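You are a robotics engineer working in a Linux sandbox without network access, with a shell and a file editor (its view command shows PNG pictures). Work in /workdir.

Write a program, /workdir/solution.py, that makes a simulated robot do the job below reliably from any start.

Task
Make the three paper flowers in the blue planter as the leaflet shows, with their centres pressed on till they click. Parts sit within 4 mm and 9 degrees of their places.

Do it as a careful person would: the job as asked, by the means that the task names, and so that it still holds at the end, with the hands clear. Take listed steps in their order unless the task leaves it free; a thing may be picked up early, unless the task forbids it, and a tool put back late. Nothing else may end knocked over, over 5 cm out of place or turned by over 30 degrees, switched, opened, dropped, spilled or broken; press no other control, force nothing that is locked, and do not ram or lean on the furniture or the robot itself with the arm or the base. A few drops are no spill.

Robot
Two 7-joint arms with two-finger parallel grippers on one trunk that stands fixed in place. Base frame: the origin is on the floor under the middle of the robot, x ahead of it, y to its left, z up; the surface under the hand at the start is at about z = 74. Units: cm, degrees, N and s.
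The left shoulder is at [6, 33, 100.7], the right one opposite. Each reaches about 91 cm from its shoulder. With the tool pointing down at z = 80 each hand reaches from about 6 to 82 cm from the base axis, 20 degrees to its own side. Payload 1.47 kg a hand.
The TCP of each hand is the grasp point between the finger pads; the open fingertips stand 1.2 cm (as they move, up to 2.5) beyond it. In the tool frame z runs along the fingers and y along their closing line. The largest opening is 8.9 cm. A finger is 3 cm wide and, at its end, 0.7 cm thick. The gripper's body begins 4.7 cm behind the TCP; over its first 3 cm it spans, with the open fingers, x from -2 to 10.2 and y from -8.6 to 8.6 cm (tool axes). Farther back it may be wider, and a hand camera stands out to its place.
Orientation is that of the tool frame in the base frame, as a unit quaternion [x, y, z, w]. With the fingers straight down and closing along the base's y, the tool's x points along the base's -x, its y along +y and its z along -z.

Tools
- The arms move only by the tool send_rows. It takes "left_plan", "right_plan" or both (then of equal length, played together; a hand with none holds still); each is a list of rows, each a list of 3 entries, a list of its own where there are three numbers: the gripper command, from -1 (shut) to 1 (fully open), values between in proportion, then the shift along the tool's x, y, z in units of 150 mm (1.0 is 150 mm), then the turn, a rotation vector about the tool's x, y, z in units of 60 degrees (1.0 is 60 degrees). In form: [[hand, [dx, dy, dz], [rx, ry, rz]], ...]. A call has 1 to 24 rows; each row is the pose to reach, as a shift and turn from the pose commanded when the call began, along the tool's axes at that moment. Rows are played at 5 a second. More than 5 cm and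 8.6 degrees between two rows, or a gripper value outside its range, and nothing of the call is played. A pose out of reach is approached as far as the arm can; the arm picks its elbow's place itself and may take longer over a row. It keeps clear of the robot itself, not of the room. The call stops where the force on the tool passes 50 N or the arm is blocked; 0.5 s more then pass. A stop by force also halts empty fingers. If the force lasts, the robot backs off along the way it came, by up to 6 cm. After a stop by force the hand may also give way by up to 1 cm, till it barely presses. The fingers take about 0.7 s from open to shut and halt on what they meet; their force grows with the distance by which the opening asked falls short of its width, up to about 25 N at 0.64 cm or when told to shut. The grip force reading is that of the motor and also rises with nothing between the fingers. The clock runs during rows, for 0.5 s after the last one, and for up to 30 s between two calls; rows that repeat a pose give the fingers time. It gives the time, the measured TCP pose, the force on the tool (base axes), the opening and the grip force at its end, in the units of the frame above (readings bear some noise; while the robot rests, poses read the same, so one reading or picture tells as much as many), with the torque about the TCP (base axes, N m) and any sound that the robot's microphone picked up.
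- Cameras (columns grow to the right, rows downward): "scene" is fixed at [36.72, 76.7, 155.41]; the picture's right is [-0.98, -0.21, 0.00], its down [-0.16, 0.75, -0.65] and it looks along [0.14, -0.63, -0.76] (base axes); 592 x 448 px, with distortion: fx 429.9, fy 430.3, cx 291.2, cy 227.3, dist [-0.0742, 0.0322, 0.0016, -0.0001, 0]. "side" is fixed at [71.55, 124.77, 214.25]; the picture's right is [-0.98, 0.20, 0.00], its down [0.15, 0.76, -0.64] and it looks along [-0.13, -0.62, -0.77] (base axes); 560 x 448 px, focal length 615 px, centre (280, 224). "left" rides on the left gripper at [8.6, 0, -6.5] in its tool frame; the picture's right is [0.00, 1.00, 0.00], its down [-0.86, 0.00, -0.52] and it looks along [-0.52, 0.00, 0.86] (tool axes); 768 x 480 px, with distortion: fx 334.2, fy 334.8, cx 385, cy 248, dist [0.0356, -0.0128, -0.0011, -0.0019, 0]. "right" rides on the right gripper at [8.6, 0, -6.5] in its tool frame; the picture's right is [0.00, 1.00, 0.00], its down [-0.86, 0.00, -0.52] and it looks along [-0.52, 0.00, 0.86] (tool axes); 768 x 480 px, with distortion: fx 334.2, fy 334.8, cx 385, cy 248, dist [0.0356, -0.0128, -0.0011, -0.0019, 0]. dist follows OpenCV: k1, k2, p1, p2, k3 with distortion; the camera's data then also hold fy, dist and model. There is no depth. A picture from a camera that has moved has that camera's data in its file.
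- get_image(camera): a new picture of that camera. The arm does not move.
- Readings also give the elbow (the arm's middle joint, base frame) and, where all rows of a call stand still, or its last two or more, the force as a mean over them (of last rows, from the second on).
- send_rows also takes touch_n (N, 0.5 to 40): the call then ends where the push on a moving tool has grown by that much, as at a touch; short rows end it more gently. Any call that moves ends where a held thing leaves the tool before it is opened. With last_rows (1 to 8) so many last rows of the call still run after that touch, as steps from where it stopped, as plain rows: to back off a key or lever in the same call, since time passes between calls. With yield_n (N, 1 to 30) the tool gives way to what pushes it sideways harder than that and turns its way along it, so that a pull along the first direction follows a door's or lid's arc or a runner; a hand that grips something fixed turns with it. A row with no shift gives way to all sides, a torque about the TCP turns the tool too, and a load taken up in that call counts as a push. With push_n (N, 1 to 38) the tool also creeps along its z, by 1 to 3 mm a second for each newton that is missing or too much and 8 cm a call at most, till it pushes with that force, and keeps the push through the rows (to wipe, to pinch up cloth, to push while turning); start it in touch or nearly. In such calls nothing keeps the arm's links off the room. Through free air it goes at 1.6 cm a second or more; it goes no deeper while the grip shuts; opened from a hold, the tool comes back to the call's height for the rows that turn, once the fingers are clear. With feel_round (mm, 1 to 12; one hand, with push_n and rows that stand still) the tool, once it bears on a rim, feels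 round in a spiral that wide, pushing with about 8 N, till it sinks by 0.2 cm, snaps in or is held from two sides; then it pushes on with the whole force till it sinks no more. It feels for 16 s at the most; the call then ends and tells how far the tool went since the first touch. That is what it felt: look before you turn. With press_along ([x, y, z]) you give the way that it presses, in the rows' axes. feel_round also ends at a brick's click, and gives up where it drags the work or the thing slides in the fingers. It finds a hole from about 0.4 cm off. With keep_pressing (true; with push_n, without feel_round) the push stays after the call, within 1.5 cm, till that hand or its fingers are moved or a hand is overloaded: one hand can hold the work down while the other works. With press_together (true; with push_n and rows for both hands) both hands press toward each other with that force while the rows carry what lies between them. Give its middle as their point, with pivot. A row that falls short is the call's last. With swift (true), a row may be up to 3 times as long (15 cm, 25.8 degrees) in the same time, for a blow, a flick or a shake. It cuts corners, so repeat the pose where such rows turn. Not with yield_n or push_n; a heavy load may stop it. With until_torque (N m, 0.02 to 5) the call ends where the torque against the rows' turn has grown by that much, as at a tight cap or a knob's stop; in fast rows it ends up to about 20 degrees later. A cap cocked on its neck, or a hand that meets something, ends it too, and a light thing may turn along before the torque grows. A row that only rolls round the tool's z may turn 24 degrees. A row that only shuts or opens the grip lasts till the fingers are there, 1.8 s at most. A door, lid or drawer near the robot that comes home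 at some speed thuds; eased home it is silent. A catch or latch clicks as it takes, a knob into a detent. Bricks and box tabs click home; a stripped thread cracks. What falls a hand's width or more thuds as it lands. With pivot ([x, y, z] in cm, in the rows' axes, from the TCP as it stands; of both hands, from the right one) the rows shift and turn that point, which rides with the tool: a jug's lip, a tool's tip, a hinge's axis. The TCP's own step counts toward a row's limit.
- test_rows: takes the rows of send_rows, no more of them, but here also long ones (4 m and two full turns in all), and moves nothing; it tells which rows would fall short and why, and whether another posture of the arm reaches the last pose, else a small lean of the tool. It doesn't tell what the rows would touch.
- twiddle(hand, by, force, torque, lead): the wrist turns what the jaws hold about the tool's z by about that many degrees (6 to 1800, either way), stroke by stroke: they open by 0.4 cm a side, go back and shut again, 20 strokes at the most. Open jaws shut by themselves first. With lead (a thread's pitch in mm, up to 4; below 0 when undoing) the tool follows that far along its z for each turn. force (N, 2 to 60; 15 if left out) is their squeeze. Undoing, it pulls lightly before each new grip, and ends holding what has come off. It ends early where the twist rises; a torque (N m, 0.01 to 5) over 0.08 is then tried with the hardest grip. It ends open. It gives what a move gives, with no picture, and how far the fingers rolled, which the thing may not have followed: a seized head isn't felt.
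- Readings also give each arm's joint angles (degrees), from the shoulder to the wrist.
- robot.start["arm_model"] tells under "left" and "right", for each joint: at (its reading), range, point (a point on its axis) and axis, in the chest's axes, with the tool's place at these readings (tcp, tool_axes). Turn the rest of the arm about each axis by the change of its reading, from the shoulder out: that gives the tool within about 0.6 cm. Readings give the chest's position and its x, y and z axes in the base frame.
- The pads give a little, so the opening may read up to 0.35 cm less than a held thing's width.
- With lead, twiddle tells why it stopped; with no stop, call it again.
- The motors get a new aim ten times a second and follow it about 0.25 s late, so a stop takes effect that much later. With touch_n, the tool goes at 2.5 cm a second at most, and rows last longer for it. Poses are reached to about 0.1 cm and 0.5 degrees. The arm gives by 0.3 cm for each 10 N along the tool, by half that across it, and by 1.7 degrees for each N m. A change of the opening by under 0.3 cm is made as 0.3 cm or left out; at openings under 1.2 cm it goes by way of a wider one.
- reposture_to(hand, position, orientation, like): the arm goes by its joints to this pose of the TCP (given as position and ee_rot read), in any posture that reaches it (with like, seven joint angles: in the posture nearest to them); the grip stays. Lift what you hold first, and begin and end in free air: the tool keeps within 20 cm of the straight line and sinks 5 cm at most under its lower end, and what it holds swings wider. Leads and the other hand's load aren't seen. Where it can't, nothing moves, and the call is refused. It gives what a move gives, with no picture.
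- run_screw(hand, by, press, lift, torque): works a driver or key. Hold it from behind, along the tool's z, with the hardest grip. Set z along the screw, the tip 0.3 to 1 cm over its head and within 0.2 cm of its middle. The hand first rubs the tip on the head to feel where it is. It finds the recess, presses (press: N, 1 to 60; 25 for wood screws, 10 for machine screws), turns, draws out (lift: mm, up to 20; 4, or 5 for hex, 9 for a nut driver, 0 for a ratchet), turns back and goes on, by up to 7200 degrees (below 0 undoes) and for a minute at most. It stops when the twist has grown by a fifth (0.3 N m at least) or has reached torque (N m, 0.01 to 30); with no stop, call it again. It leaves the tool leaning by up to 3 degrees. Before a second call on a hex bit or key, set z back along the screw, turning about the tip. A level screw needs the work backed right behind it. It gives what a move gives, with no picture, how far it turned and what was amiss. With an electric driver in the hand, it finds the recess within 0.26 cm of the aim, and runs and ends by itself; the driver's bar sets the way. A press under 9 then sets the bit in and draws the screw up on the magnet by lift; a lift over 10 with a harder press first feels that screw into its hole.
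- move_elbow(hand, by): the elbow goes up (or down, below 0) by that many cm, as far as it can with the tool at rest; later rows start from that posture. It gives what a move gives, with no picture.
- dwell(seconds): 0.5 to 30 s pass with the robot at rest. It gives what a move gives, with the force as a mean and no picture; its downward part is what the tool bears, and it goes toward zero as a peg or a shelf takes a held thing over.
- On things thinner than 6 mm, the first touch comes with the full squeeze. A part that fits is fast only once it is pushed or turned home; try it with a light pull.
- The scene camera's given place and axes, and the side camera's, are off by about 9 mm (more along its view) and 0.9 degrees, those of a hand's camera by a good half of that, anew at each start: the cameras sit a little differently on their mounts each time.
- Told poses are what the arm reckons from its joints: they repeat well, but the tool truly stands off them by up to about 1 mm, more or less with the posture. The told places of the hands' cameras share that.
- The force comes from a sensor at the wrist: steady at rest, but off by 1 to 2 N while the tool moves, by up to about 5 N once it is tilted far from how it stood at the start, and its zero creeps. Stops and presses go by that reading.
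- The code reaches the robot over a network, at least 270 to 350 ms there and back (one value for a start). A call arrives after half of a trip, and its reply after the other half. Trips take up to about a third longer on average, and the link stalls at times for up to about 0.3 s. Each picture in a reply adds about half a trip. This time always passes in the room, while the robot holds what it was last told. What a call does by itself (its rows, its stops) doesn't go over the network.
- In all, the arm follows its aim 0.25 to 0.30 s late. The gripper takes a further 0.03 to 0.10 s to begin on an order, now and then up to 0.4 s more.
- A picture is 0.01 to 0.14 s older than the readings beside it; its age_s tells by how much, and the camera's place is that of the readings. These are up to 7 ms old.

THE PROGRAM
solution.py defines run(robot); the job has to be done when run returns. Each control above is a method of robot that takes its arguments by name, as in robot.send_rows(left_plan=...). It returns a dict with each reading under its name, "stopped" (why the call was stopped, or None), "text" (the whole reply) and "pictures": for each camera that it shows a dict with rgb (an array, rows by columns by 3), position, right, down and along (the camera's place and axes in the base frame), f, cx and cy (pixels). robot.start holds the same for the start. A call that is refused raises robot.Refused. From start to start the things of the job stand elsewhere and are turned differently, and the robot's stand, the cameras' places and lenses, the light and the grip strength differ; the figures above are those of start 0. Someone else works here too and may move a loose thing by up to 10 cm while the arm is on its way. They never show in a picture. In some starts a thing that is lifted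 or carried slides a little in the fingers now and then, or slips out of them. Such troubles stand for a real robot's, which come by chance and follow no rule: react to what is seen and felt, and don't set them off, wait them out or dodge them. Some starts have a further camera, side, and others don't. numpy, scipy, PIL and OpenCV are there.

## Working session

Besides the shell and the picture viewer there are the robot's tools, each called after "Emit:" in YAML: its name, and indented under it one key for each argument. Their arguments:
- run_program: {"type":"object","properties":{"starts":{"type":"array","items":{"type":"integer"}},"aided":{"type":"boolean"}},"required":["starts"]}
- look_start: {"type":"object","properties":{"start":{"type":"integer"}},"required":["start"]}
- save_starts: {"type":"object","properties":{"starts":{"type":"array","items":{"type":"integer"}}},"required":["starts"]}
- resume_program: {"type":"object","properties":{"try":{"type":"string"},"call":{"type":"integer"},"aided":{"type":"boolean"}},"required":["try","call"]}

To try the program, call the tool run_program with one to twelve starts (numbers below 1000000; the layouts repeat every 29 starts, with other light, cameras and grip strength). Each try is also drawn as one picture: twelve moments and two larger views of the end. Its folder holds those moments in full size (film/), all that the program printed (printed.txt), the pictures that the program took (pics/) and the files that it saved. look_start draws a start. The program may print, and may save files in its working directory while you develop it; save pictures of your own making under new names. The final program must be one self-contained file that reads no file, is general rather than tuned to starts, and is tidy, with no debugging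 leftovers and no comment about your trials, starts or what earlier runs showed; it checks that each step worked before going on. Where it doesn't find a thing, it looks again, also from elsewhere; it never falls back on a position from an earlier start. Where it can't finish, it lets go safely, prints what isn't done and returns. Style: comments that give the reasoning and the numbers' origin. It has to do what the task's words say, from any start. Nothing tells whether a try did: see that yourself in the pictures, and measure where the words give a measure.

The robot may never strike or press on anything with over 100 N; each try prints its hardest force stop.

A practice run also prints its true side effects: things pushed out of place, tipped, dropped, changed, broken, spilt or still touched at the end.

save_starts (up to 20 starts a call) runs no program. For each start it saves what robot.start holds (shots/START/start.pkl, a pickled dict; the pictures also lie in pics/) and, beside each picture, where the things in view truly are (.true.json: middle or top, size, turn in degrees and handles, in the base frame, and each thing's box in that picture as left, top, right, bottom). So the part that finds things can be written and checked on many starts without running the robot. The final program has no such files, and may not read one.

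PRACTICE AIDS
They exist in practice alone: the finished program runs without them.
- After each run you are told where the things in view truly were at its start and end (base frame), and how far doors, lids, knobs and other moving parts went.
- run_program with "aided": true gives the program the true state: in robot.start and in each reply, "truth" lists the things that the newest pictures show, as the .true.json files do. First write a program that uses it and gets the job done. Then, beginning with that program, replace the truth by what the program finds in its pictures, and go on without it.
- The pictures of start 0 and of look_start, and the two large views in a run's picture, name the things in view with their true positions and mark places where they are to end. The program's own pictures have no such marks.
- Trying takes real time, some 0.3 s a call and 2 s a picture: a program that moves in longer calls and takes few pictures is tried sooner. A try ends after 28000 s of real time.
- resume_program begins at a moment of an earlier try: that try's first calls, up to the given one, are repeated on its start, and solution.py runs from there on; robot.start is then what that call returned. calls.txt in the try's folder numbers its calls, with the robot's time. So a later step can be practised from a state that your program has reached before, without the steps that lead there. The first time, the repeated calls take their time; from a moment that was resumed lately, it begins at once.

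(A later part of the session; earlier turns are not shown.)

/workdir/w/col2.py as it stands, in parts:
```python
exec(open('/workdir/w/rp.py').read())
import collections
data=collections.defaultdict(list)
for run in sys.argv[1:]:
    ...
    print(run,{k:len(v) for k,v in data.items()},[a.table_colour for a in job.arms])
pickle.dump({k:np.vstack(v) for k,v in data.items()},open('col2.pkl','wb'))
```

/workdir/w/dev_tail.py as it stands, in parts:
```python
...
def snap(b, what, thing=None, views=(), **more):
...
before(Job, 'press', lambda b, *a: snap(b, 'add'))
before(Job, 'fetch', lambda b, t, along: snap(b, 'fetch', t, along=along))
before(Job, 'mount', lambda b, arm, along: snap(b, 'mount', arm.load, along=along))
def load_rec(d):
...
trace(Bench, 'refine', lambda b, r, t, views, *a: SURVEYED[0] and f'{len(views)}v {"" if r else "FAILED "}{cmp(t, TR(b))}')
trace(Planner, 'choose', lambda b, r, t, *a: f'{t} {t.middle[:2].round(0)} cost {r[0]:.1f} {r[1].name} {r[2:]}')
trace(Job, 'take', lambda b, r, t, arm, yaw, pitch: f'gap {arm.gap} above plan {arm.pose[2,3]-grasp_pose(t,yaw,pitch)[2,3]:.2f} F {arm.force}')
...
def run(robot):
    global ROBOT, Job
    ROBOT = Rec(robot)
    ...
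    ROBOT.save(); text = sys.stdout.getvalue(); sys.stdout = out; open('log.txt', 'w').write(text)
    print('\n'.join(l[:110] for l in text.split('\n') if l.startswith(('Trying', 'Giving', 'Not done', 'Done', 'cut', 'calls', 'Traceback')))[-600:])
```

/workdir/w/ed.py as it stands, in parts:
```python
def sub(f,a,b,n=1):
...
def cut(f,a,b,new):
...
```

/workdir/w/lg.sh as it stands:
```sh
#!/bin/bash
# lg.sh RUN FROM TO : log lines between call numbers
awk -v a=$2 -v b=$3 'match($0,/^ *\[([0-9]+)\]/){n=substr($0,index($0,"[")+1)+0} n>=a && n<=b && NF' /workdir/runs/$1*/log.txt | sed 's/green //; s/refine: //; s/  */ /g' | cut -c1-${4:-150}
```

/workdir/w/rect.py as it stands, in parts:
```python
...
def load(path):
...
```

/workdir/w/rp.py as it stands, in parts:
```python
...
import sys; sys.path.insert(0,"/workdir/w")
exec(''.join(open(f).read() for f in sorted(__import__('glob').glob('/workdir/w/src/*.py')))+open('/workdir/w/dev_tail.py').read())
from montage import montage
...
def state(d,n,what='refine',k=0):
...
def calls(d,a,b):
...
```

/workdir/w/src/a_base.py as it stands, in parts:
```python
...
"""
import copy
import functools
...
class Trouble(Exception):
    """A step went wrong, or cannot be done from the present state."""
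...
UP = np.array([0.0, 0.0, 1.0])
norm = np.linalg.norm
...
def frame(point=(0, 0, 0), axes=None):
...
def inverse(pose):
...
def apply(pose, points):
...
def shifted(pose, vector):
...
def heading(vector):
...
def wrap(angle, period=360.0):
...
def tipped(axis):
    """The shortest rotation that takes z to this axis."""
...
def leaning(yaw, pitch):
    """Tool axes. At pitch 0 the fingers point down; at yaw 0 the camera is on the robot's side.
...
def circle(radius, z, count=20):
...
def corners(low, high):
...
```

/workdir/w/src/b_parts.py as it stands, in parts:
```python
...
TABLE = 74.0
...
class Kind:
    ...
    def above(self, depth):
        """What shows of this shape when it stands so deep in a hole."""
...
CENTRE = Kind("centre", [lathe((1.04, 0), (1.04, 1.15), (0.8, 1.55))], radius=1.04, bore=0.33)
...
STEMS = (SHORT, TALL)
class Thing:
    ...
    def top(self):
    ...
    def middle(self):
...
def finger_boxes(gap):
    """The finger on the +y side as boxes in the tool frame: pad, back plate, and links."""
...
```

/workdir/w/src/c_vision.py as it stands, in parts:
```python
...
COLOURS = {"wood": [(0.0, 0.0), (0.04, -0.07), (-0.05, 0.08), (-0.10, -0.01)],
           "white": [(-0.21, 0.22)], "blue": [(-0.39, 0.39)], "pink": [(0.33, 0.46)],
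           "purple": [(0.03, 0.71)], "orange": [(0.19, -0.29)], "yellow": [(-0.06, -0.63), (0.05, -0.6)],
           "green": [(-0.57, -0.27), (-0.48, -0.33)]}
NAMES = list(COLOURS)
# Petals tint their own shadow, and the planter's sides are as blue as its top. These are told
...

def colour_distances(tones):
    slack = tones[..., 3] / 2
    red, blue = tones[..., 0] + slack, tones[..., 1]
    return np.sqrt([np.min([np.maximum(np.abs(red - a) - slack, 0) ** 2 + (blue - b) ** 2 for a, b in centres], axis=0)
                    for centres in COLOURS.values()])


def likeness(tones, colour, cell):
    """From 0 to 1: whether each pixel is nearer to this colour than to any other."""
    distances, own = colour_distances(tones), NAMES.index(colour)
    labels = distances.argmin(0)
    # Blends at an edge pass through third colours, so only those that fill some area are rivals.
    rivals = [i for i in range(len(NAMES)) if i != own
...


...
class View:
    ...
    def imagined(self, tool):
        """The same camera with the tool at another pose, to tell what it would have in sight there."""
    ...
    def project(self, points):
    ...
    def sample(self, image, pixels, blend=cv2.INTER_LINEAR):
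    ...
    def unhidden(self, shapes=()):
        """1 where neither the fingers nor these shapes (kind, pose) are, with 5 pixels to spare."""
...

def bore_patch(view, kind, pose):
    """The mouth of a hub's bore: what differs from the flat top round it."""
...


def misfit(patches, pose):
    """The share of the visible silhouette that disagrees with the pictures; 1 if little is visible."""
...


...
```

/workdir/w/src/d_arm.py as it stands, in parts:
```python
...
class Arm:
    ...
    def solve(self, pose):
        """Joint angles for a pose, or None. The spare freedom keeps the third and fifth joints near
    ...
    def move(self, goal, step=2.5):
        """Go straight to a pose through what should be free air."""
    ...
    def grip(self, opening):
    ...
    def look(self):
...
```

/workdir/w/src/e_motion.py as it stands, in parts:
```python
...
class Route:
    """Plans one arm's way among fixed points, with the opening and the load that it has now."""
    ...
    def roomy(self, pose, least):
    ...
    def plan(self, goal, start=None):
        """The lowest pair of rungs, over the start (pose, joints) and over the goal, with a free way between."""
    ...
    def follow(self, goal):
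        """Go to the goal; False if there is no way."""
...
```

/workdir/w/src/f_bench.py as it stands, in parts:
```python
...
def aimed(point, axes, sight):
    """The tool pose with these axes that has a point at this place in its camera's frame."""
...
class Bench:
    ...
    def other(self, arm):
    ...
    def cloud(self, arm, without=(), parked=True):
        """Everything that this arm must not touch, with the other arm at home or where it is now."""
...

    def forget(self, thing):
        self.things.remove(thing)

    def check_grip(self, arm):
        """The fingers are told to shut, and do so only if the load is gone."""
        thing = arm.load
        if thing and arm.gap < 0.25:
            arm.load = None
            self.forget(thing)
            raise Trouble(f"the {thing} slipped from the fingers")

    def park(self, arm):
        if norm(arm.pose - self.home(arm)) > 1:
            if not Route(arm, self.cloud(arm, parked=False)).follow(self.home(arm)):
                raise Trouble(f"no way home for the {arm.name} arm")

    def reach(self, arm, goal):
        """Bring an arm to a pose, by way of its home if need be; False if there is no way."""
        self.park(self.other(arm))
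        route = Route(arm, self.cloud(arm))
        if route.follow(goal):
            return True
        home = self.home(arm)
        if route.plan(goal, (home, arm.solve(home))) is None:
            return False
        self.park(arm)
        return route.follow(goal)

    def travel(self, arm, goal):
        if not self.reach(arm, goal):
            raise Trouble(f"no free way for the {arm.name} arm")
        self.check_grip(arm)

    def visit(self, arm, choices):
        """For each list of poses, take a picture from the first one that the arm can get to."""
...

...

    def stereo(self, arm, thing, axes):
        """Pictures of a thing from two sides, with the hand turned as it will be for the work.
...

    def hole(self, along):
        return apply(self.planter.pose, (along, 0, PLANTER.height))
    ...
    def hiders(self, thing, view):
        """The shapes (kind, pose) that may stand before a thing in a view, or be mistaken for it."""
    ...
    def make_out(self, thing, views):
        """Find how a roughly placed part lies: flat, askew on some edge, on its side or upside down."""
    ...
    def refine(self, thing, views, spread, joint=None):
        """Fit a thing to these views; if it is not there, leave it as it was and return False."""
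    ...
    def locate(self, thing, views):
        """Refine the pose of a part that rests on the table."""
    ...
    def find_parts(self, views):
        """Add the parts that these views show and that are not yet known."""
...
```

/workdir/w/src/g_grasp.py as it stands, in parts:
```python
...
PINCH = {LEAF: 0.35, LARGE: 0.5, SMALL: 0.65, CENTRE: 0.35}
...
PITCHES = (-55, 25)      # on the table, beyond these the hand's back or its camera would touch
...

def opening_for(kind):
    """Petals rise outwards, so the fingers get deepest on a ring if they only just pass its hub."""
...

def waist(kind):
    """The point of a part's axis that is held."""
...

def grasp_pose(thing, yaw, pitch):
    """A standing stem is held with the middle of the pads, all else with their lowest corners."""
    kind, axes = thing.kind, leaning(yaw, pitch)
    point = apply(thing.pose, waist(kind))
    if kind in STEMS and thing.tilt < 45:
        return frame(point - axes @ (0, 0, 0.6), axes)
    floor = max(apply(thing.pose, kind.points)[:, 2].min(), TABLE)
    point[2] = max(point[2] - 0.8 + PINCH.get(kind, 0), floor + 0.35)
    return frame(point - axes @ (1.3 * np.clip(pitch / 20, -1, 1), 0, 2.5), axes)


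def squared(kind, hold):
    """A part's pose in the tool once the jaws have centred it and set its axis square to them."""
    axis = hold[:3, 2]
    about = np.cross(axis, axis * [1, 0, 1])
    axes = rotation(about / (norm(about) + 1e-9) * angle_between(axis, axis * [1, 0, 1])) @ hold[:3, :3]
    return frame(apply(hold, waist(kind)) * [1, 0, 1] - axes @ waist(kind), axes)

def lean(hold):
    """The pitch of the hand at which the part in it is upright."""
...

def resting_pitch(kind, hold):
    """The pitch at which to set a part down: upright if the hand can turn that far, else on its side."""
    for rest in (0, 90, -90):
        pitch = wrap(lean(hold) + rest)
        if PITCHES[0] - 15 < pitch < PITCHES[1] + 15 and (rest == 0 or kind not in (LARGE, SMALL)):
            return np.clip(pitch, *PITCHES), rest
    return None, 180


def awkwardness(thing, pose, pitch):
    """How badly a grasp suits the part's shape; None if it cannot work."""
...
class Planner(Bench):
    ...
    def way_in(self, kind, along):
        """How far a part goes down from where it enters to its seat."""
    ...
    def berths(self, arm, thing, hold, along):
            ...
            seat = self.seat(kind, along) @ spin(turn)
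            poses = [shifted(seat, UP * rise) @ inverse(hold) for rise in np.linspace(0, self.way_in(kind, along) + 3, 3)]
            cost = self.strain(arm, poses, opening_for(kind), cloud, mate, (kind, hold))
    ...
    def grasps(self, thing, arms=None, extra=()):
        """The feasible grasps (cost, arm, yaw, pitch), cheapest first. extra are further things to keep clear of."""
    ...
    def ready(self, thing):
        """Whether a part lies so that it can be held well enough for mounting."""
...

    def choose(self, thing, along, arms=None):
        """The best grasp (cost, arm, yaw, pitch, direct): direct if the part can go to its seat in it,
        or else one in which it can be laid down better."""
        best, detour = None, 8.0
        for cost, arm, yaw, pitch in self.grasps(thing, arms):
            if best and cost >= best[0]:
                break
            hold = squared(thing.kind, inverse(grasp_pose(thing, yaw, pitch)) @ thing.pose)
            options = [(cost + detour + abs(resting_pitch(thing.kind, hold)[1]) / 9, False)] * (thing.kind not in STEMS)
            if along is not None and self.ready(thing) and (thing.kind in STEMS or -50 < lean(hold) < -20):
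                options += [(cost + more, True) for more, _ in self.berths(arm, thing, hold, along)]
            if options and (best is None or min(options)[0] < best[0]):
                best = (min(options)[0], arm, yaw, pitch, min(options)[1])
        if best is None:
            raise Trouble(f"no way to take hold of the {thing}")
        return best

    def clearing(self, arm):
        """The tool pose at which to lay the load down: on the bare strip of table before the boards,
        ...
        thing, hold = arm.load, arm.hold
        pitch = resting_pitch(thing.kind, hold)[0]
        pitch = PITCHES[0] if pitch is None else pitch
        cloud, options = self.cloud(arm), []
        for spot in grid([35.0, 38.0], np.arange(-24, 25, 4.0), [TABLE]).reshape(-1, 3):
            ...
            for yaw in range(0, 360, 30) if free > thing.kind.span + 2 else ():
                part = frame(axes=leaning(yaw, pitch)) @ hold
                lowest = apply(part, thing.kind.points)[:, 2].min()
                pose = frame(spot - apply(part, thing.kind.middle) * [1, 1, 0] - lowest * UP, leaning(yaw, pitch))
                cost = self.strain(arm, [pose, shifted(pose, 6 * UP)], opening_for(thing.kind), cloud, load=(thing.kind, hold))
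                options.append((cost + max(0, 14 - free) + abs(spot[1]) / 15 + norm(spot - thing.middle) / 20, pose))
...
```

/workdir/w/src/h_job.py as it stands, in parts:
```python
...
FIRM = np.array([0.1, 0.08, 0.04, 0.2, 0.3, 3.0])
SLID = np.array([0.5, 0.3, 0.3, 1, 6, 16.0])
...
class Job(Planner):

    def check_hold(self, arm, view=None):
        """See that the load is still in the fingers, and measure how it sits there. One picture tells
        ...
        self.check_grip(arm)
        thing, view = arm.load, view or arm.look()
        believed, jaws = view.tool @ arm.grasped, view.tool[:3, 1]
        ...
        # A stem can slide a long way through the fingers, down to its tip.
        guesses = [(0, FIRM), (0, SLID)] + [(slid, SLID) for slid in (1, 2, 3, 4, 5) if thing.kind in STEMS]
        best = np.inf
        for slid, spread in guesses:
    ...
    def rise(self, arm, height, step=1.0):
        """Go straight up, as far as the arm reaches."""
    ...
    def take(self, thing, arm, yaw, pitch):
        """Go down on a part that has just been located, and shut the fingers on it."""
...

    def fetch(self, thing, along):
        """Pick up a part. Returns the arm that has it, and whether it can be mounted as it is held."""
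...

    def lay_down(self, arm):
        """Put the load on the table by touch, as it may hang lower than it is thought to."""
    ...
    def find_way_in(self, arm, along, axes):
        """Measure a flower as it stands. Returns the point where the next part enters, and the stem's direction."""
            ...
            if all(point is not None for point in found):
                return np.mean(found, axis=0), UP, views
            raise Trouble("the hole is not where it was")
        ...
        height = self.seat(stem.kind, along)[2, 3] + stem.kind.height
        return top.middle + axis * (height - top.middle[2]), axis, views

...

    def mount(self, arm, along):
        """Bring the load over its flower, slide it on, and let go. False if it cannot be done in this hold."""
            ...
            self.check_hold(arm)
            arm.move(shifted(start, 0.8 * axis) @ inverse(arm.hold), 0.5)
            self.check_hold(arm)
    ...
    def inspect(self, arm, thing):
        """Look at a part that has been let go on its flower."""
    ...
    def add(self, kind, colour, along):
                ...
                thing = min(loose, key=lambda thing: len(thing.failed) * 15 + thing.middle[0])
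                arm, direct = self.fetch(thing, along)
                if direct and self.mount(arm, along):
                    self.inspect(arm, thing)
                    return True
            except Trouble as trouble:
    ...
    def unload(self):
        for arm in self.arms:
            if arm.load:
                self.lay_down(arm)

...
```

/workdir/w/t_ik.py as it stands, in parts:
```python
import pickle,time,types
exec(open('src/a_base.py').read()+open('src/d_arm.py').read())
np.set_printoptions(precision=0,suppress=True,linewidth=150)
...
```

View /workdir/w/a.png

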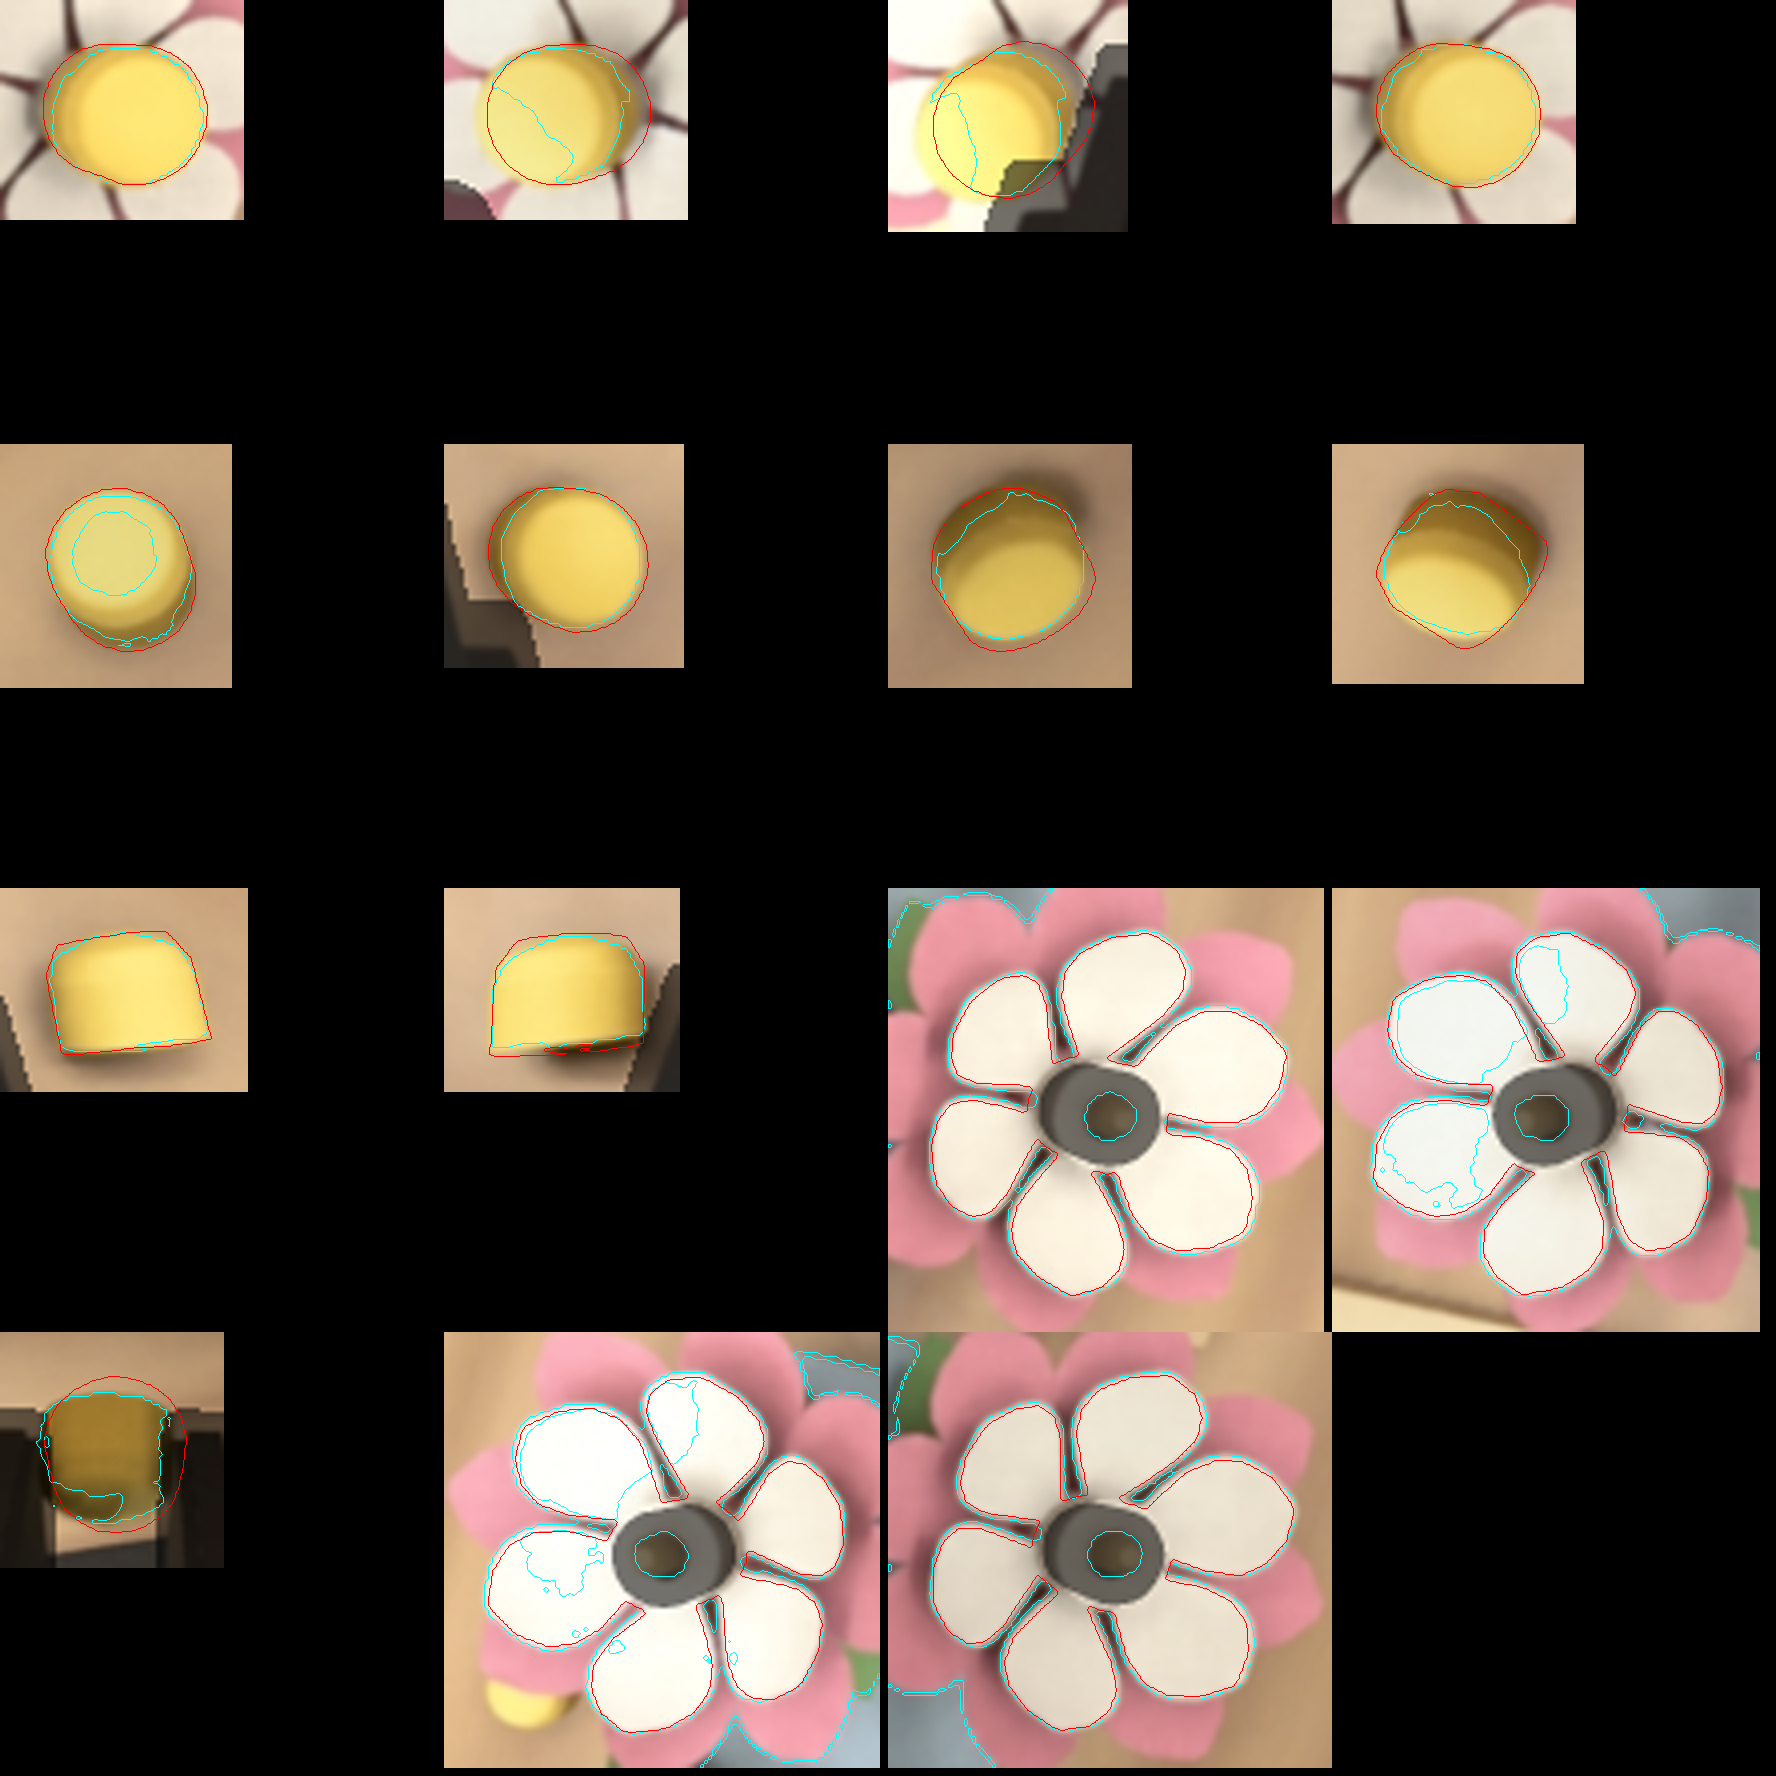

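```bash
cd /workdir/w; cat > col3.py <<'EOF'
import pickle,numpy as np
exec(''.join(open(f).read() for f in sorted(__import__('glob').glob('/workdir/w/src/[abc]*.py'))))
D=pickle.load(open('col2.pkl','rb')); ims=[]; S=260
P=lambda x:(np.clip((x[...,0]+.8)*S,0,389).astype(int),np.clip((.9-x[...,1])*S,0,499).astype(int))
for c in ['yellow','white','orange','pink','purple','green']:
    im=np.full((500,390,3),255,np.uint8)
    for g in np.arange(-1,1,.2):
        u,v=P(np.array([g,g])); im[v]=225; im[:,u]=225
    u,v=P(D['near_'+c]); im[v,u]=150; x=D[c]; u,v=P(x); im[v,u]=cv2.applyColorMap(np.clip((x[:,2]+1.5)*102,0,255).astype(np.uint8)[:,None],cv2.COLORMAP_JET)[:,0]
    for k,vs in COLOURS.items():
        for p in vs: q=tuple(map(int,P(np.array(p)))); cv2.circle(im,q,3,0,-1); cv2.putText(im,k[:2],q,0,.45,0)
    cv2.putText(im,c,(5,20),0,.7,0); ims.append(im)
cv2.imwrite('col.png',np.vstack([np.hstack(ims[:3]),np.hstack(ims[3:])]))
EOF
python col3.py
```

```text
(no output)
```

View /workdir/w/col.png

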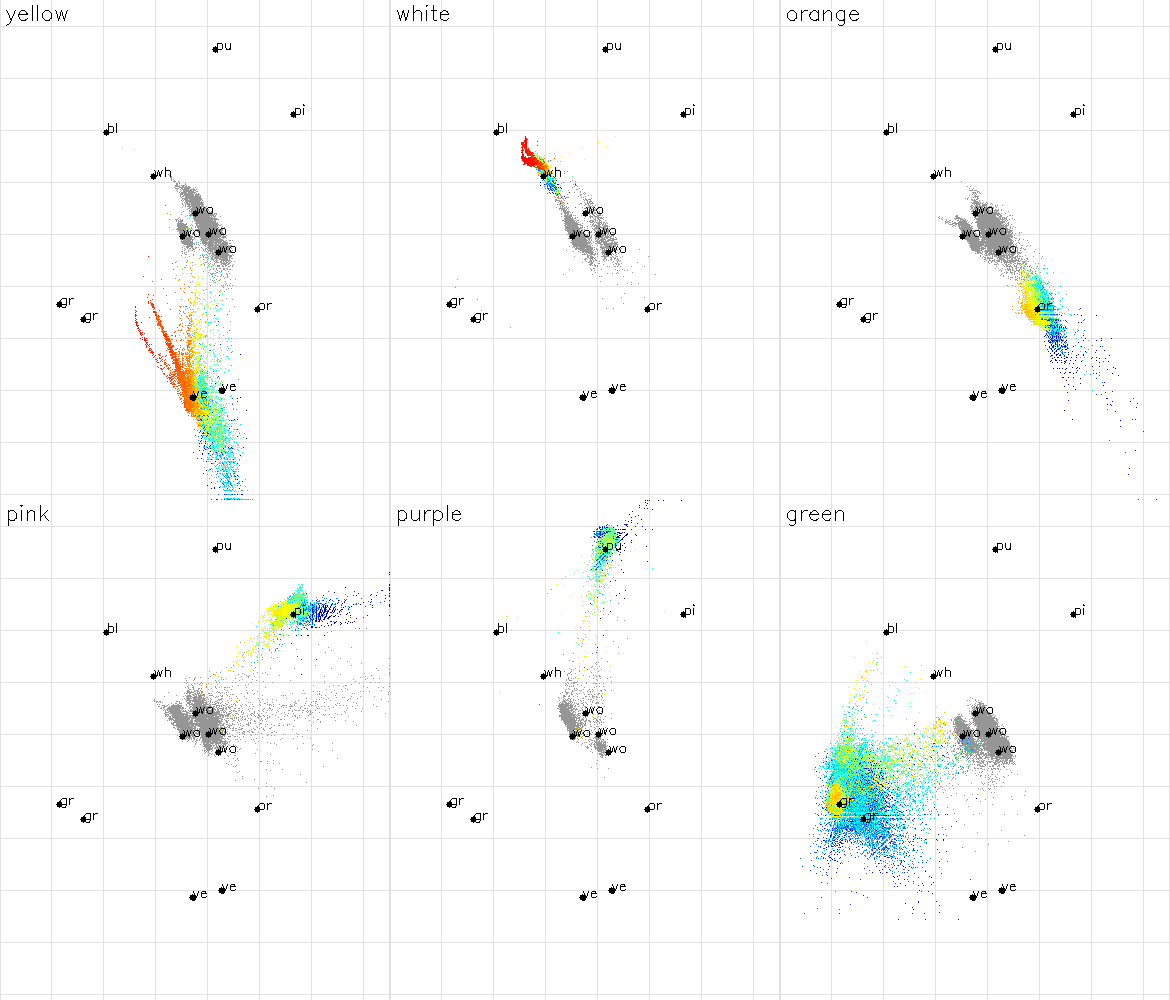

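```bash
cd /workdir/w; cat > /tmp/q.py <<'EOF'
exec(open('/workdir/w/rp.py').read())
calls('024_start2',735,743); calls('024_start2',782,786)
R=load_rec('024_start2')
for i in (743,785): print([l for l in R['log'][i-1][2]['text'].split('\n') if 'stopped' in l or 'heard' in l or 'right_grasp' in l])
EOF
python /tmp/q.py | cut -c1-260
```

```text
735 send_rows right 2 {} [37.94, -0.02, 77.49] J [51, 14, -2, 140, 76, 11, -99] F [0.6, 0.0, 1.4] gap 1.48  
736 send_rows right 5 {} [37.94, -0.07, 80.48] J [53, 8, -5, 143, 63, 13, -86] F [0.7, -0.3, 1.2] gap 1.48  
737 get_image 799_right.png
738 send_rows right 2 {} [37.95, -0.15, 83.43] J [54, 3, -7, 145, 50, 15, -75] F [0.6, -0.2, 1.3] gap 1.48  
739 reposture_to right 0 {'like': [38.1, 12.2, -0.3, 107.1, -6.8, 37.0, 14.7]} [55.59, 4.15, 98.7] J [38, 12, 0, 107, -7, 37, 14] F [0.9, -0.2, 1.5] gap 1.48  
740 get_image 802_right.png
741 send_rows right 6 {} [49.53, 15.59, 98.76] J [48, 19, 3, 96, -15, 43, 31] F [0.8, -0.3, 1.2] gap 1.48  
742 get_image 804_right.png
743 reposture_to right 0 {'like': [42.9, 6.0, 0.5, 140.8, 48.2, 23.4, -89.8]} [49.52, 15.58, 98.78] J [48, 19, 3, 96, -14, 43, 31] F [0.8, -0.2, 1.3] gap 0.0 stopped (right han thud
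782 send_rows right 2 {} [37.32, 15.08, 77.57] J [59, 28, -4, 121, -46, 12, 70] F [0.4, -0.3, 1.6] gap 1.48  
783 send_rows right 5 {} [37.31, 15.09, 80.54] J [57, 24, 0, 122, -42, 16, 65] F [0.5, 0.0, 1.4] gap 1.48  
784 get_image 847_right.png
785 send_rows right 9 {} [48.74, 15.68, 97.5] J [43, 20, 9, 99, -20, 41, 36] F [0.7, -0.2, 1.6] gap 0.0 stopped in row 9 ( 
786 reposture_to right 0 {'like': [42.7, 5.7, 0.5, 141.0, 50.0, 23.6, -91.6]} [38.0, 0.05, 82.49] J [38, 6, 5, 141, 49, 24, -90] F [0.6, -0.2, 1.4] gap 0.0  
['right_grasp_force: 22.5', 'heard: thud', 'stopped (right hand): the held thing left the tool; the commanded pose is now the measured one']
['right_grasp_force: 22.9', 'stopped in row 9 (right hand): the held thing left the tool; the commanded pose is now the measured one']
```

```bash
cd /workdir/w; cat > /tmp/p.py <<'EOF'
exec(open('/workdir/w/ed.py').read())
sub('c_vision.py','''"orange": [(0.19, -0.29)], "yellow": [(-0.06, -0.63), (0.05, -0.6)],
           "green": [(-0.57, -0.27), (-0.48, -0.33)]}
''','''"orange": [(0.19, -0.29), (0.26, -0.45)],
           "yellow": [(-0.06, -0.63), (0.05, -0.6), (0.05, -0.42)], "green": [(-0.57, -0.27), (-0.48, -0.33)]}
# Glare pales these colours. The paler tones count only where they are much brighter than the table.
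GLARE = {"white": [(-0.28, 0.3)], "yellow": [(-0.14, -0.45), (-0.22, -0.3)]}
''')
cut('c_vision.py','def colour_distances','def likeness','''def colour_distances(tones):
    slack = tones[..., 3] / 2
    red, blue, dim = tones[..., 0] + slack, tones[..., 1], np.maximum(0.45 - tones[..., 2], 0) ** 2

    def squared_distance(a, b):
        return np.maximum(np.abs(red - a) - slack, 0) ** 2 + (blue - b) ** 2

    return np.sqrt([np.min([squared_distance(*tone) for tone in COLOURS[name]]
                           + [squared_distance(*tone) + dim for tone in GLARE.get(name, ())], axis=0) for name in NAMES])


''')
cut('c_vision.py','def bore_patch','def misfit','')
cut('f_bench.py','    def forget(self','    def park(self','''    def forget(self, thing):
        self.things.remove(thing)

    def dropped(self, arm):
        """Whether the load is gone: the fingers are told to shut, and do so only then."""
        if arm.load is None or arm.gap > 0.25:
            return False
        print(f"The {arm.load} slipped from the fingers.")
        self.forget(arm.load)
        arm.load = None
        return True

    def check_grip(self, arm):
        if self.dropped(arm):
            raise Trouble("the hand is empty")

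''')
cut('f_bench.py','    def reach(self','    def visit(self','''    def reach(self, arm, goal):
        """Bring an arm to a pose, by way of its home if need be; False if there is no way."""
        self.park(self.other(arm))
        route, home = Route(arm, self.cloud(arm)), self.home(arm)
        there = route.follow(goal)
        if not there and route.plan(goal, (home, arm.solve(home))):
            self.park(arm)
            there = route.follow(goal)
        self.check_grip(arm)
        return there

    def travel(self, arm, goal):
        if not self.reach(arm, goal):
            raise Trouble(f"no free way for the {arm.name} arm")

''')
cut('f_bench.py','    def stereo(self','    def hole(self','''    def viewpoints(self, arm, thing, axes):
        """Two tool poses with these axes from which a thing shows well from different sides; or none.
        They are 17 cm from it if there is room, as from there the least of it is hidden."""
        route, marks = Route(arm, self.cloud(arm)), apply(thing.pose, thing.kind.marks)
        options = []
        for distance in (17, 20, 24, 28, 33):
            for sight in circle(0.38 * distance, distance, 12):
                pose = aimed(marks.mean(0), axes, sight)
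                view = arm.view.imagined(pose)
                shown = view.sample(view.unhidden(self.hiders(thing, view)), view.project(marks)[None]).mean()
                if shown > 0.6 and route.roomy(pose, 1.3):
                    options.append((shown - 0.02 * distance, sight / distance, pose))
            if sum(worth > 0.9 - 0.02 * distance for worth, *_ in options) > 4:
                break
        pairs = [(a[0] + b[0] + min(norm(a[1] - b[1]), 0.7), a[2], b[2])
                 for a, b in itertools.combinations(options, 2) if norm(a[1] - b[1]) > 0.3]
        return max(pairs, key=lambda pair: pair[0], default=())[1:]

    def stereo(self, arm, thing, axes):
        """Two pictures of a thing from above. The hand is turned as it will be for the work if that
        can be done, as the errors of that posture then cancel."""
        yaw = heading(axes[:, 1]) - 90
        for turn, pitch in itertools.product((0, 35, -35, 70, -70, 120, -120, 180), (-35, -15)):
            poses = sorted(self.viewpoints(arm, thing, leaning(yaw + turn, pitch)), key=lambda pose: norm(pose - arm.pose))
            views = [arm.look() for pose in poses if self.reach(arm, pose)]
            if len(views) == 2:
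                return views
        raise Trouble(f"no place from which the {arm.name} arm can look at the {thing}")

''')
# grasps
cut('g_grasp.py','def grasp_pose','def squared','''def grasp_pose(thing, yaw, pitch):
    """A standing stem is held with the middle of the pads, all else with their lowest corners."""
    kind, axes = thing.kind, leaning(yaw, pitch)
    point = apply(thing.pose, waist(kind))
    if kind in STEMS and thing.tilt < 45:
        return frame(point - axes @ (0, 0, 0.6), axes)
    floor = max(apply(thing.pose, kind.points)[:, 2].min(), TABLE)
    if thing.tilt < 45:
        point[2] = max(point[2] - 0.8 + PINCH[kind], floor + 0.35)
        return frame(point - axes @ (1.3 * np.clip(pitch / 20, -1, 1), 0, 2.5), axes)
    # A part that is to be turned over is held as far from the corner as the table allows,
    # or else the other corner would stand out below it afterwards.
    corner = max(0, 1.5 - (point[2] - floor - 0.3) / max(np.sin(np.radians(abs(pitch))), 0.1))
    return frame(point - axes @ (corner * np.sign(pitch), 0, 2.3), axes)


''')
cut('g_grasp.py','def resting_pitch','def awkwardness','''def resting_pitch(kind, hold):
    """The pitch at which to set a part down, and how far that leaves it from upright. A part that is
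    let go within 30 degrees of upright falls on its foot; else it is turned as far as the hand can."""
    pitch = np.clip(lean(hold), *PITCHES)
    return pitch, abs(lean(hold) - pitch)


''')
sub('g_grasp.py','def resting_pitch(kind, hold)','def resting_pitch(hold)')
cut('g_grasp.py','    def choose(self','    def clearing(self','''    def choose(self, thing, along, arms=None):
        """The best grasp: one in which the part can go to its seat, or else one in which it can be laid down better."""
        best, detour = Grasp(np.inf, None, 0, 0, None), 8.0
        for cost, arm, yaw, pitch in self.grasps(thing, arms):
            if cost >= best.cost:
                break
            hold = squared(thing.kind, inverse(grasp_pose(thing, yaw, pitch)) @ thing.pose)
            options = [(detour + resting_pitch(hold)[1] / 3, None)] * (thing.kind not in STEMS)
            if along is not None and self.ready(thing) and (thing.kind in STEMS or -50 < lean(hold) < -20):
                options += [(more, (seat @ inverse(hold))[:3, :3]) for more, seat in self.berths(arm, thing, hold, along)]
            for more, berth in options:
                if cost + more < best.cost:
                    best = Grasp(cost + more, arm, yaw, pitch, berth)
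        if best.arm is None:
            raise Trouble(f"no way to take hold of the {thing}")
        return best

''')
sub('g_grasp.py','''        pitch = resting_pitch(thing.kind, hold)[0]
        pitch = PITCHES[0] if pitch is None else pitch
''','''        pitch = resting_pitch(hold)[0]
        ends = np.vstack([apply(hold, thing.kind.points), corners(*finger_boxes(arm.gap)[0])])
''')
sub('g_grasp.py','''                part = frame(axes=leaning(yaw, pitch)) @ hold
                lowest = apply(part, thing.kind.points)[:, 2].min()
                pose = frame(spot - apply(part, thing.kind.middle) * [1, 1, 0] - lowest * UP, leaning(yaw, pitch))
''','''                axes = leaning(yaw, pitch)
                pose = frame(spot - axes @ apply(hold, thing.kind.middle) * [1, 1, 0] - (ends @ axes[2]).min() * UP, axes)
''')
sub('g_grasp.py','''def opening_for(kind):''','''# berth is the tool's axes at the flower, or None if the part is only to be laid down again.
Grasp = collections.namedtuple("Grasp", "cost arm yaw pitch berth")


def opening_for(kind):''')
sub('g_grasp.py','''mounted


# berth''','''mounted

# berth''')
sub('a_base.py','import copy','import collections\nimport copy')
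sub('h_job.py','''        guesses = [(0, FIRM), (0, SLID)] + [(slid, SLID) for slid in (1, 2, 3, 4, 5) if thing.kind in STEMS]
''','''        slides = range(6) if thing.kind in STEMS else () if thing.kind is CENTRE else (0,)
        guesses = [(0, FIRM)] + [(slid, SLID) for slid in slides]
''')
cut('h_job.py','    def fetch(self','    def lay_down(self','''    def fetch(self, thing, along, grasp):
        """Look closely at a part and pick it up. Returns the grasp that was used."""
        try:
            for _ in range(3):
                before, planned = thing.pose, grasp
                grasp.arm.grip(opening_for(thing.kind))
                views = self.stereo(grasp.arm, thing, leaning(grasp.yaw, 0))
                if not self.locate(thing, views):
                    self.forget(thing)
                    self.find_parts(views)
                    raise Trouble(f"the {thing} is no longer where it was")
                grasp = self.choose(thing, along, [grasp.arm] if norm(thing.pose - before) < 0.5 else None)
                if grasp.arm is planned.arm and abs(wrap(grasp.yaw - planned.yaw)) < 50:
                    break
            self.take(thing, grasp.arm, grasp.yaw, grasp.pitch)
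        except Trouble:
            thing.failed.append(leaning(grasp.yaw, grasp.pitch))
            raise
        sunk, thing.sunk, thing.failed = thing.sunk, 0.0, []
        self.rise(grasp.arm, sunk + 3.0, 0.6)
        self.check_hold(grasp.arm)
        return grasp

''')
sub('h_job.py','def check_hold(self, arm, view=None)','def check_hold(self, arm)')
sub('h_job.py','arm.load, view or arm.look()','arm.load, arm.look()')
sub('h_job.py','return np.mean(found, axis=0), UP, views','return np.mean(found, axis=0), UP')
sub('h_job.py','(height - top.middle[2]), axis, views','(height - top.middle[2]), axis')
cut('h_job.py','    def mount(self','            arm.move(shifted(start, 0.8','''    def mount(self, arm, along, known):
        """Bring the load over its flower, slide it on, and let go. False if it cannot be done in this hold.
        known is the way in, if this arm has measured it already."""
        thing, depth = arm.load, self.way_in(arm.load.kind, along)
        for way in (known, None):
            berths = list(self.berths(arm, thing, arm.hold, along))
            if not berths:
                return False
            seat = min(berths, key=lambda berth: berth[0])[1]
            entry, axis = way or self.find_way_in(arm, along, (seat @ inverse(arm.hold))[:3, :3])
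            start = frame(entry, tipped(axis) @ seat[:3, :3])
            self.travel(arm, shifted(start, hover(thing.kind) * axis) @ inverse(arm.hold))
            self.check_hold(arm)
''')
sub('g_grasp.py','def waist(kind):','''def hover(kind):
    """How high over its way in a part is brought before it is looked at. A stem may have slid 4 cm on the way."""
    return 4.5 if kind in STEMS else 2.5


def waist(kind):''')
sub('g_grasp.py','self.way_in(kind, along) + 3, 3)','self.way_in(kind, along) + hover(kind) + 0.5, 3)')
sub('h_job.py','''                arm, direct = self.fetch(thing, along)
                if direct and self.mount(arm, along):
                    self.inspect(arm, thing)
''','''                # The flower is measured first, while nothing in the fingers hides it.
                planned = self.choose(thing, along)
                ways = {} if planned.berth is None else {planned.arm: self.find_way_in(planned.arm, along, planned.berth)}
                grasp = self.fetch(thing, along, planned)
                if grasp.berth is not None and self.mount(grasp.arm, along, ways.get(grasp.arm)):
                    self.inspect(grasp.arm, thing)
''')
sub('h_job.py','''            if arm.load:
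                self.lay_down(arm)''','''            if arm.load and not self.dropped(arm):
                self.lay_down(arm)''')
sub('dev_tail.py',"lambda b, t, along: snap(b, 'fetch'","lambda b, t, along, g: snap(b, 'fetch'")
sub('dev_tail.py',"lambda b, arm, along: snap(b, 'mount'","lambda b, arm, along, k: snap(b, 'mount'")
sub('dev_tail.py',"{r[1].name} {r[2:]}","{r[1].name} {r[2:4]} {r.berth is not None}")
sub('dev_tail.py',"('Trying', ","('Trying', 'The ', ")
EOF
python /tmp/p.py; cat > /tmp/q.py <<'EOF'
exec(open('/workdir/w/rp.py').read())
R=load_rec('025_start2')
for n in (592,627,602,579,614):
    job,t,v,m=state(R,n); job.arms[0].readings['truth']=R['log'][n-501][2]['truth']; job.refine(t,v,m['spread'],m['joint'])
for n in (657,681):
    job,t,v,m=state(R,n); job.make_out(t,v)
print([S['n'] for S in R['snaps'] if S['what']=='add'])
EOF
python /tmp/q.py | sed 's/  */ /g'; ./mk.sh 025_start2 627
```

```text
[592] refine: 2v yellow centre [56.38 2.85 88.2 ] y-10 t0 mf 0.04 | err [ 0.08 -0.05 0. ] yaw 0 tilt 0
[627] refine: 2v yellow centre [55.29 20.32 88.23] y-49 t0 mf 0.03 | err [ 0.09 -0.08 0.03] yaw 0 tilt 0
[602] refine: 2v yellow centre [70.65 25.03 74.09] y-11 t0 mf 0.03 | err [ 0.05 -0.07 0.09] yaw 0 tilt 0
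[579] refine: 2v white small ring [56.35 2.88 86.93] y94 t0 mf 0.01 | err [ 0.05 -0.02 0.08] yaw -0 tilt 0
[614] refine: 2v white small ring [55.23 20.31 86.97] y154 t0 mf 0.02 | err [ 0.03 -0.09 0.12] yaw 1 tilt 0
[657] refine: 2v yellow centre [37.92 0.72 74.75] y6 t90 mf 0.11 | err [ 0.11 -0.18 -0.05] yaw 0 tilt 0
[681] refine: 2v yellow centre [33.82 -2.6 75.07] y126 t90 mf 0.02 | err [ 0.07 -0.13 0.07] yaw 0 tilt 85
[500, 535, 592, 627]
```

Emit:
resume_program:
  try: "025_start2"
  call: 627
  aided: true

```text
start 2: the program ran to its end; ended at 1164 s after 46 calls; force stops 0; side effects: none; picture: runs/026_start2/film.png
truly, at the start (base frame, cm): flower planter middle [55.8, 11.6, 76.3], turned -86.0 degrees; short stem middle [54.9, 33.5, 81.6], turned 90.0 degrees; leaf pair middle [62.8, -25.5, 75.5], turned -54.0 degrees; large petal ring middle [42.7, 34.2, 74.7], turned 140.0 degrees; small petal ring middle [70.4, -10.3, 75.4], turned 161.0 degrees; tall stem middle [76.1, 33.5, 83.6], turned 90.0 degrees; leaf pair middle [68.1, -35.4, 74.7], turned -121.0 degrees; large petal ring middle [76.1, 44.5, 75.5], turned 90.0 degrees; small petal ring middle [57.0, -10.2, 75.4], turned -129.0 degrees; short stem middle [65.5, 33.5, 81.6], turned 90.0 degrees; leaf pair middle [77.9, -28.0, 75.2], turned -77.0 degrees; large petal ring middle [52.5, 46.8, 75.6], turned 137.0 degrees; small petal ring middle [78.9, -14.4, 75.4], turned -129.0 degrees; flower centre middle [62.5, -2.0, 75.2], turned 35.0 degrees; flower centre middle [63.6, 10.7, 74.8], turned -32.0 degrees; flower centre middle [70.6, 25.1, 74.8], turned -130.0 degrees
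truly, at the end (base frame, cm): flower planter middle [55.8, 11.6, 76.3], turned -86.0 degrees; leaf pair middle [56.4, 2.8, 81.2], turned 129.0 degrees; large petal ring middle [56.4, 2.8, 86.4], turned 94.0 degrees; small petal ring middle [56.4, 2.8, 87.5], turned -146.0 degrees; tall stem middle [55.8, 11.7, 84.0], turned 68.0 degrees; leaf pair middle [55.1, 20.3, 81.2], turned -51.0 degrees; large petal ring middle [55.8, 11.6, 90.4], turned 48.0 degrees; small petal ring middle [55.8, 11.6, 91.5], turned -147.0 degrees; short stem middle [55.2, 20.4, 82.0], turned 26.0 degrees; leaf pair middle [55.9, 11.6, 81.2], turned -47.0 degrees; large petal ring middle [55.2, 20.3, 86.4], turned 95.0 degrees; small petal ring middle [55.2, 20.4, 87.5], turned -27.0 degrees; flower centre middle [56.4, 2.8, 88.9], turned 66.0 degrees; flower centre middle [55.8, 11.7, 93.0], turned 52.0 degrees; flower centre middle [55.2, 20.4, 89.0], turned -160.0 degrees; stem board middle [65.4, 41.1, 75.8], turned -90.0 degrees
Giving up: the left arm fell short: None.
calls 673 cpu 4
```

```bash
cd /workdir/w; ./lg.sh 026 620 700 135 | grep -v check_hold | tail -22; cat > /tmp/q.py <<'EOF'
exec(open('/workdir/w/rp.py').read())
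calls('026_start2',658,673)
EOF
python /tmp/q.py | cut -c1-170
```

```text
[627] choose: yellow centre [64. 11.] cost 6.9 left (60, -38) True
[631] 2v orange small ring [55.85 11.62 90.94] y33 t0 mf 0.01 | err [ 0.05 -0.08 0.09] yaw 0 tilt 0
[631] find_way_in: entry [55.85 11.62 92.8 ] less hole [0.05 0.04] axis [0. 0. 1.]
[638] 2v yellow centre [63.73 10.64 74.11] y-10 t0 mf 0.05 | err [ 0.13 -0.06 0.11] yaw 0 tilt 0
[638] choose: yellow centre [64. 11.] cost 6.7 left (60, -38) True
[640] 1v yellow centre [63.7 10.65 74.11] y-10 t0 mf 0.00 | err [ 0.1 -0.06 0.11] yaw 0 tilt 0
[644] take: gap 2.09 above plan -0.07 F [0.3 0.5 0.3]
[646] 1v yellow centre [63.62 10.61 77.15] y-10 t0 mf 0.00 | err [ 0.02 -0.09 0.15] yaw 0 tilt 0
[650] 1v yellow centre [55.97 11.69 95.26] y75 t0 mf 0.00 | err [ 0.07 -0.11 0.16] yaw 0 tilt 0
[652] 1v yellow centre [55.83 11.64 93.6 ] y72 t0 mf 0.00 | err [ 0.13 -0.05 0.1 ] yaw 0 tilt 0
[655] slide: gone 0.44/0.60 F [-0.1 -0.2 1.6]
[661] 2v yellow centre [55.87 11.65 92.28] y72 t0 mf 0.02 | err [ 0.07 -0.05 0.08] yaw 0 tilt 0
[661] inspect: yellow centre errors [0.08 0.09 0. ] clock 1138.7 cpu 4
 [670] send_rows ["left joints allow a turn about the tool's z of: [170.0, -200.0]", 'heard: snap']
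Giving up: the left arm fell short: None.
calls 673 cpu 4
658 send_rows left 4 {} [56.02, 19.54, 99.96] J [20, -10, -7, 135, 30, 25, -47] F [-0.1, 0.3, -0.4] gap 3.21  
659 get_image 720_left.png
660 send_rows left 6 {} [48.24, 9.06, 99.95] J [20, -18, 10, 144, 19, 20, -22] F [-0.2, 0.2, -0.3] gap 3.21  
661 get_image 722_left.png
662 send_rows left 2 {} [48.26, 9.06, 99.95] J [20, -18, 10, 144, 19, 20, -22] F [-0.2, -0.1, -0.5] gap 0.0  
663 reposture_to left 0 {'like': [31.0, 23.4, 0.0, 89.1, -0.0, 67.5, -14.0]} [56.24, 2.82, 94.83] J [30, 23, 2, 89, -1, 67, -13] F [0.5, -0.2, 0.6] gap 0.0  
664 get_image 725_left.png
665 send_rows left 1 {} [56.07, 2.95, 92.68] J [30, 24, 2, 92, -1, 64, -13] F [0.1, -0.3, 0.4] gap 0.0  
666 send_rows left 15 {'touch_n': 2.0} [56.2, 2.9, 92.24] J [29, 24, 2, 92, -1, 63, -13] F [0.4, 0.0, 1.1] gap 0.0 stopped in row 8 ( 
667 send_rows left 8 {'push_n': 7} [56.28, 2.81, 92.18] J [29, 24, 2, 93, -1, 63, -13] F [0.2, -0.1, 7.0] gap 0.0  
668 send_rows left 8 {'push_n': 12} [56.3, 2.8, 92.15] J [29, 24, 2, 93, -1, 62, -13] F [0.3, 0.1, 11.7] gap 0.0  
669 send_rows left 8 {'push_n': 17} [56.32, 2.82, 92.11] J [29, 24, 2, 94, -1, 62, -13] F [0.5, -0.1, 16.6] gap 0.0  
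670 send_rows left 8 {'push_n': 22} [56.39, 2.76, 92.01] J [29, 24, 2, 94, -1, 61, -13] F [0.5, 0.0, 22.5] gap 0.0  snap
671 send_rows left 8 {} [55.82, 3.13, 94.15] J [29, 24, 2, 90, 0, 68, -14] F [0.6, -0.1, 0.2] gap 0.0  
672 send_rows left 2 {} [55.86, 3.16, 97.12] J [29, 23, 2, 86, 0, 73, -14] F [0.3, 0.0, 0.3] gap 0.0  
673 reposture_to left 0 {'like': [-4.4, -44.1, -0.0, 144.8, 0.0, 79.4, -4.4]} [31.89, 35.08, 102.01] J [-4, -44, -1, 145, 0, 80, -4] F [0.2, 0.2, 0.8] gap 0.0  
```

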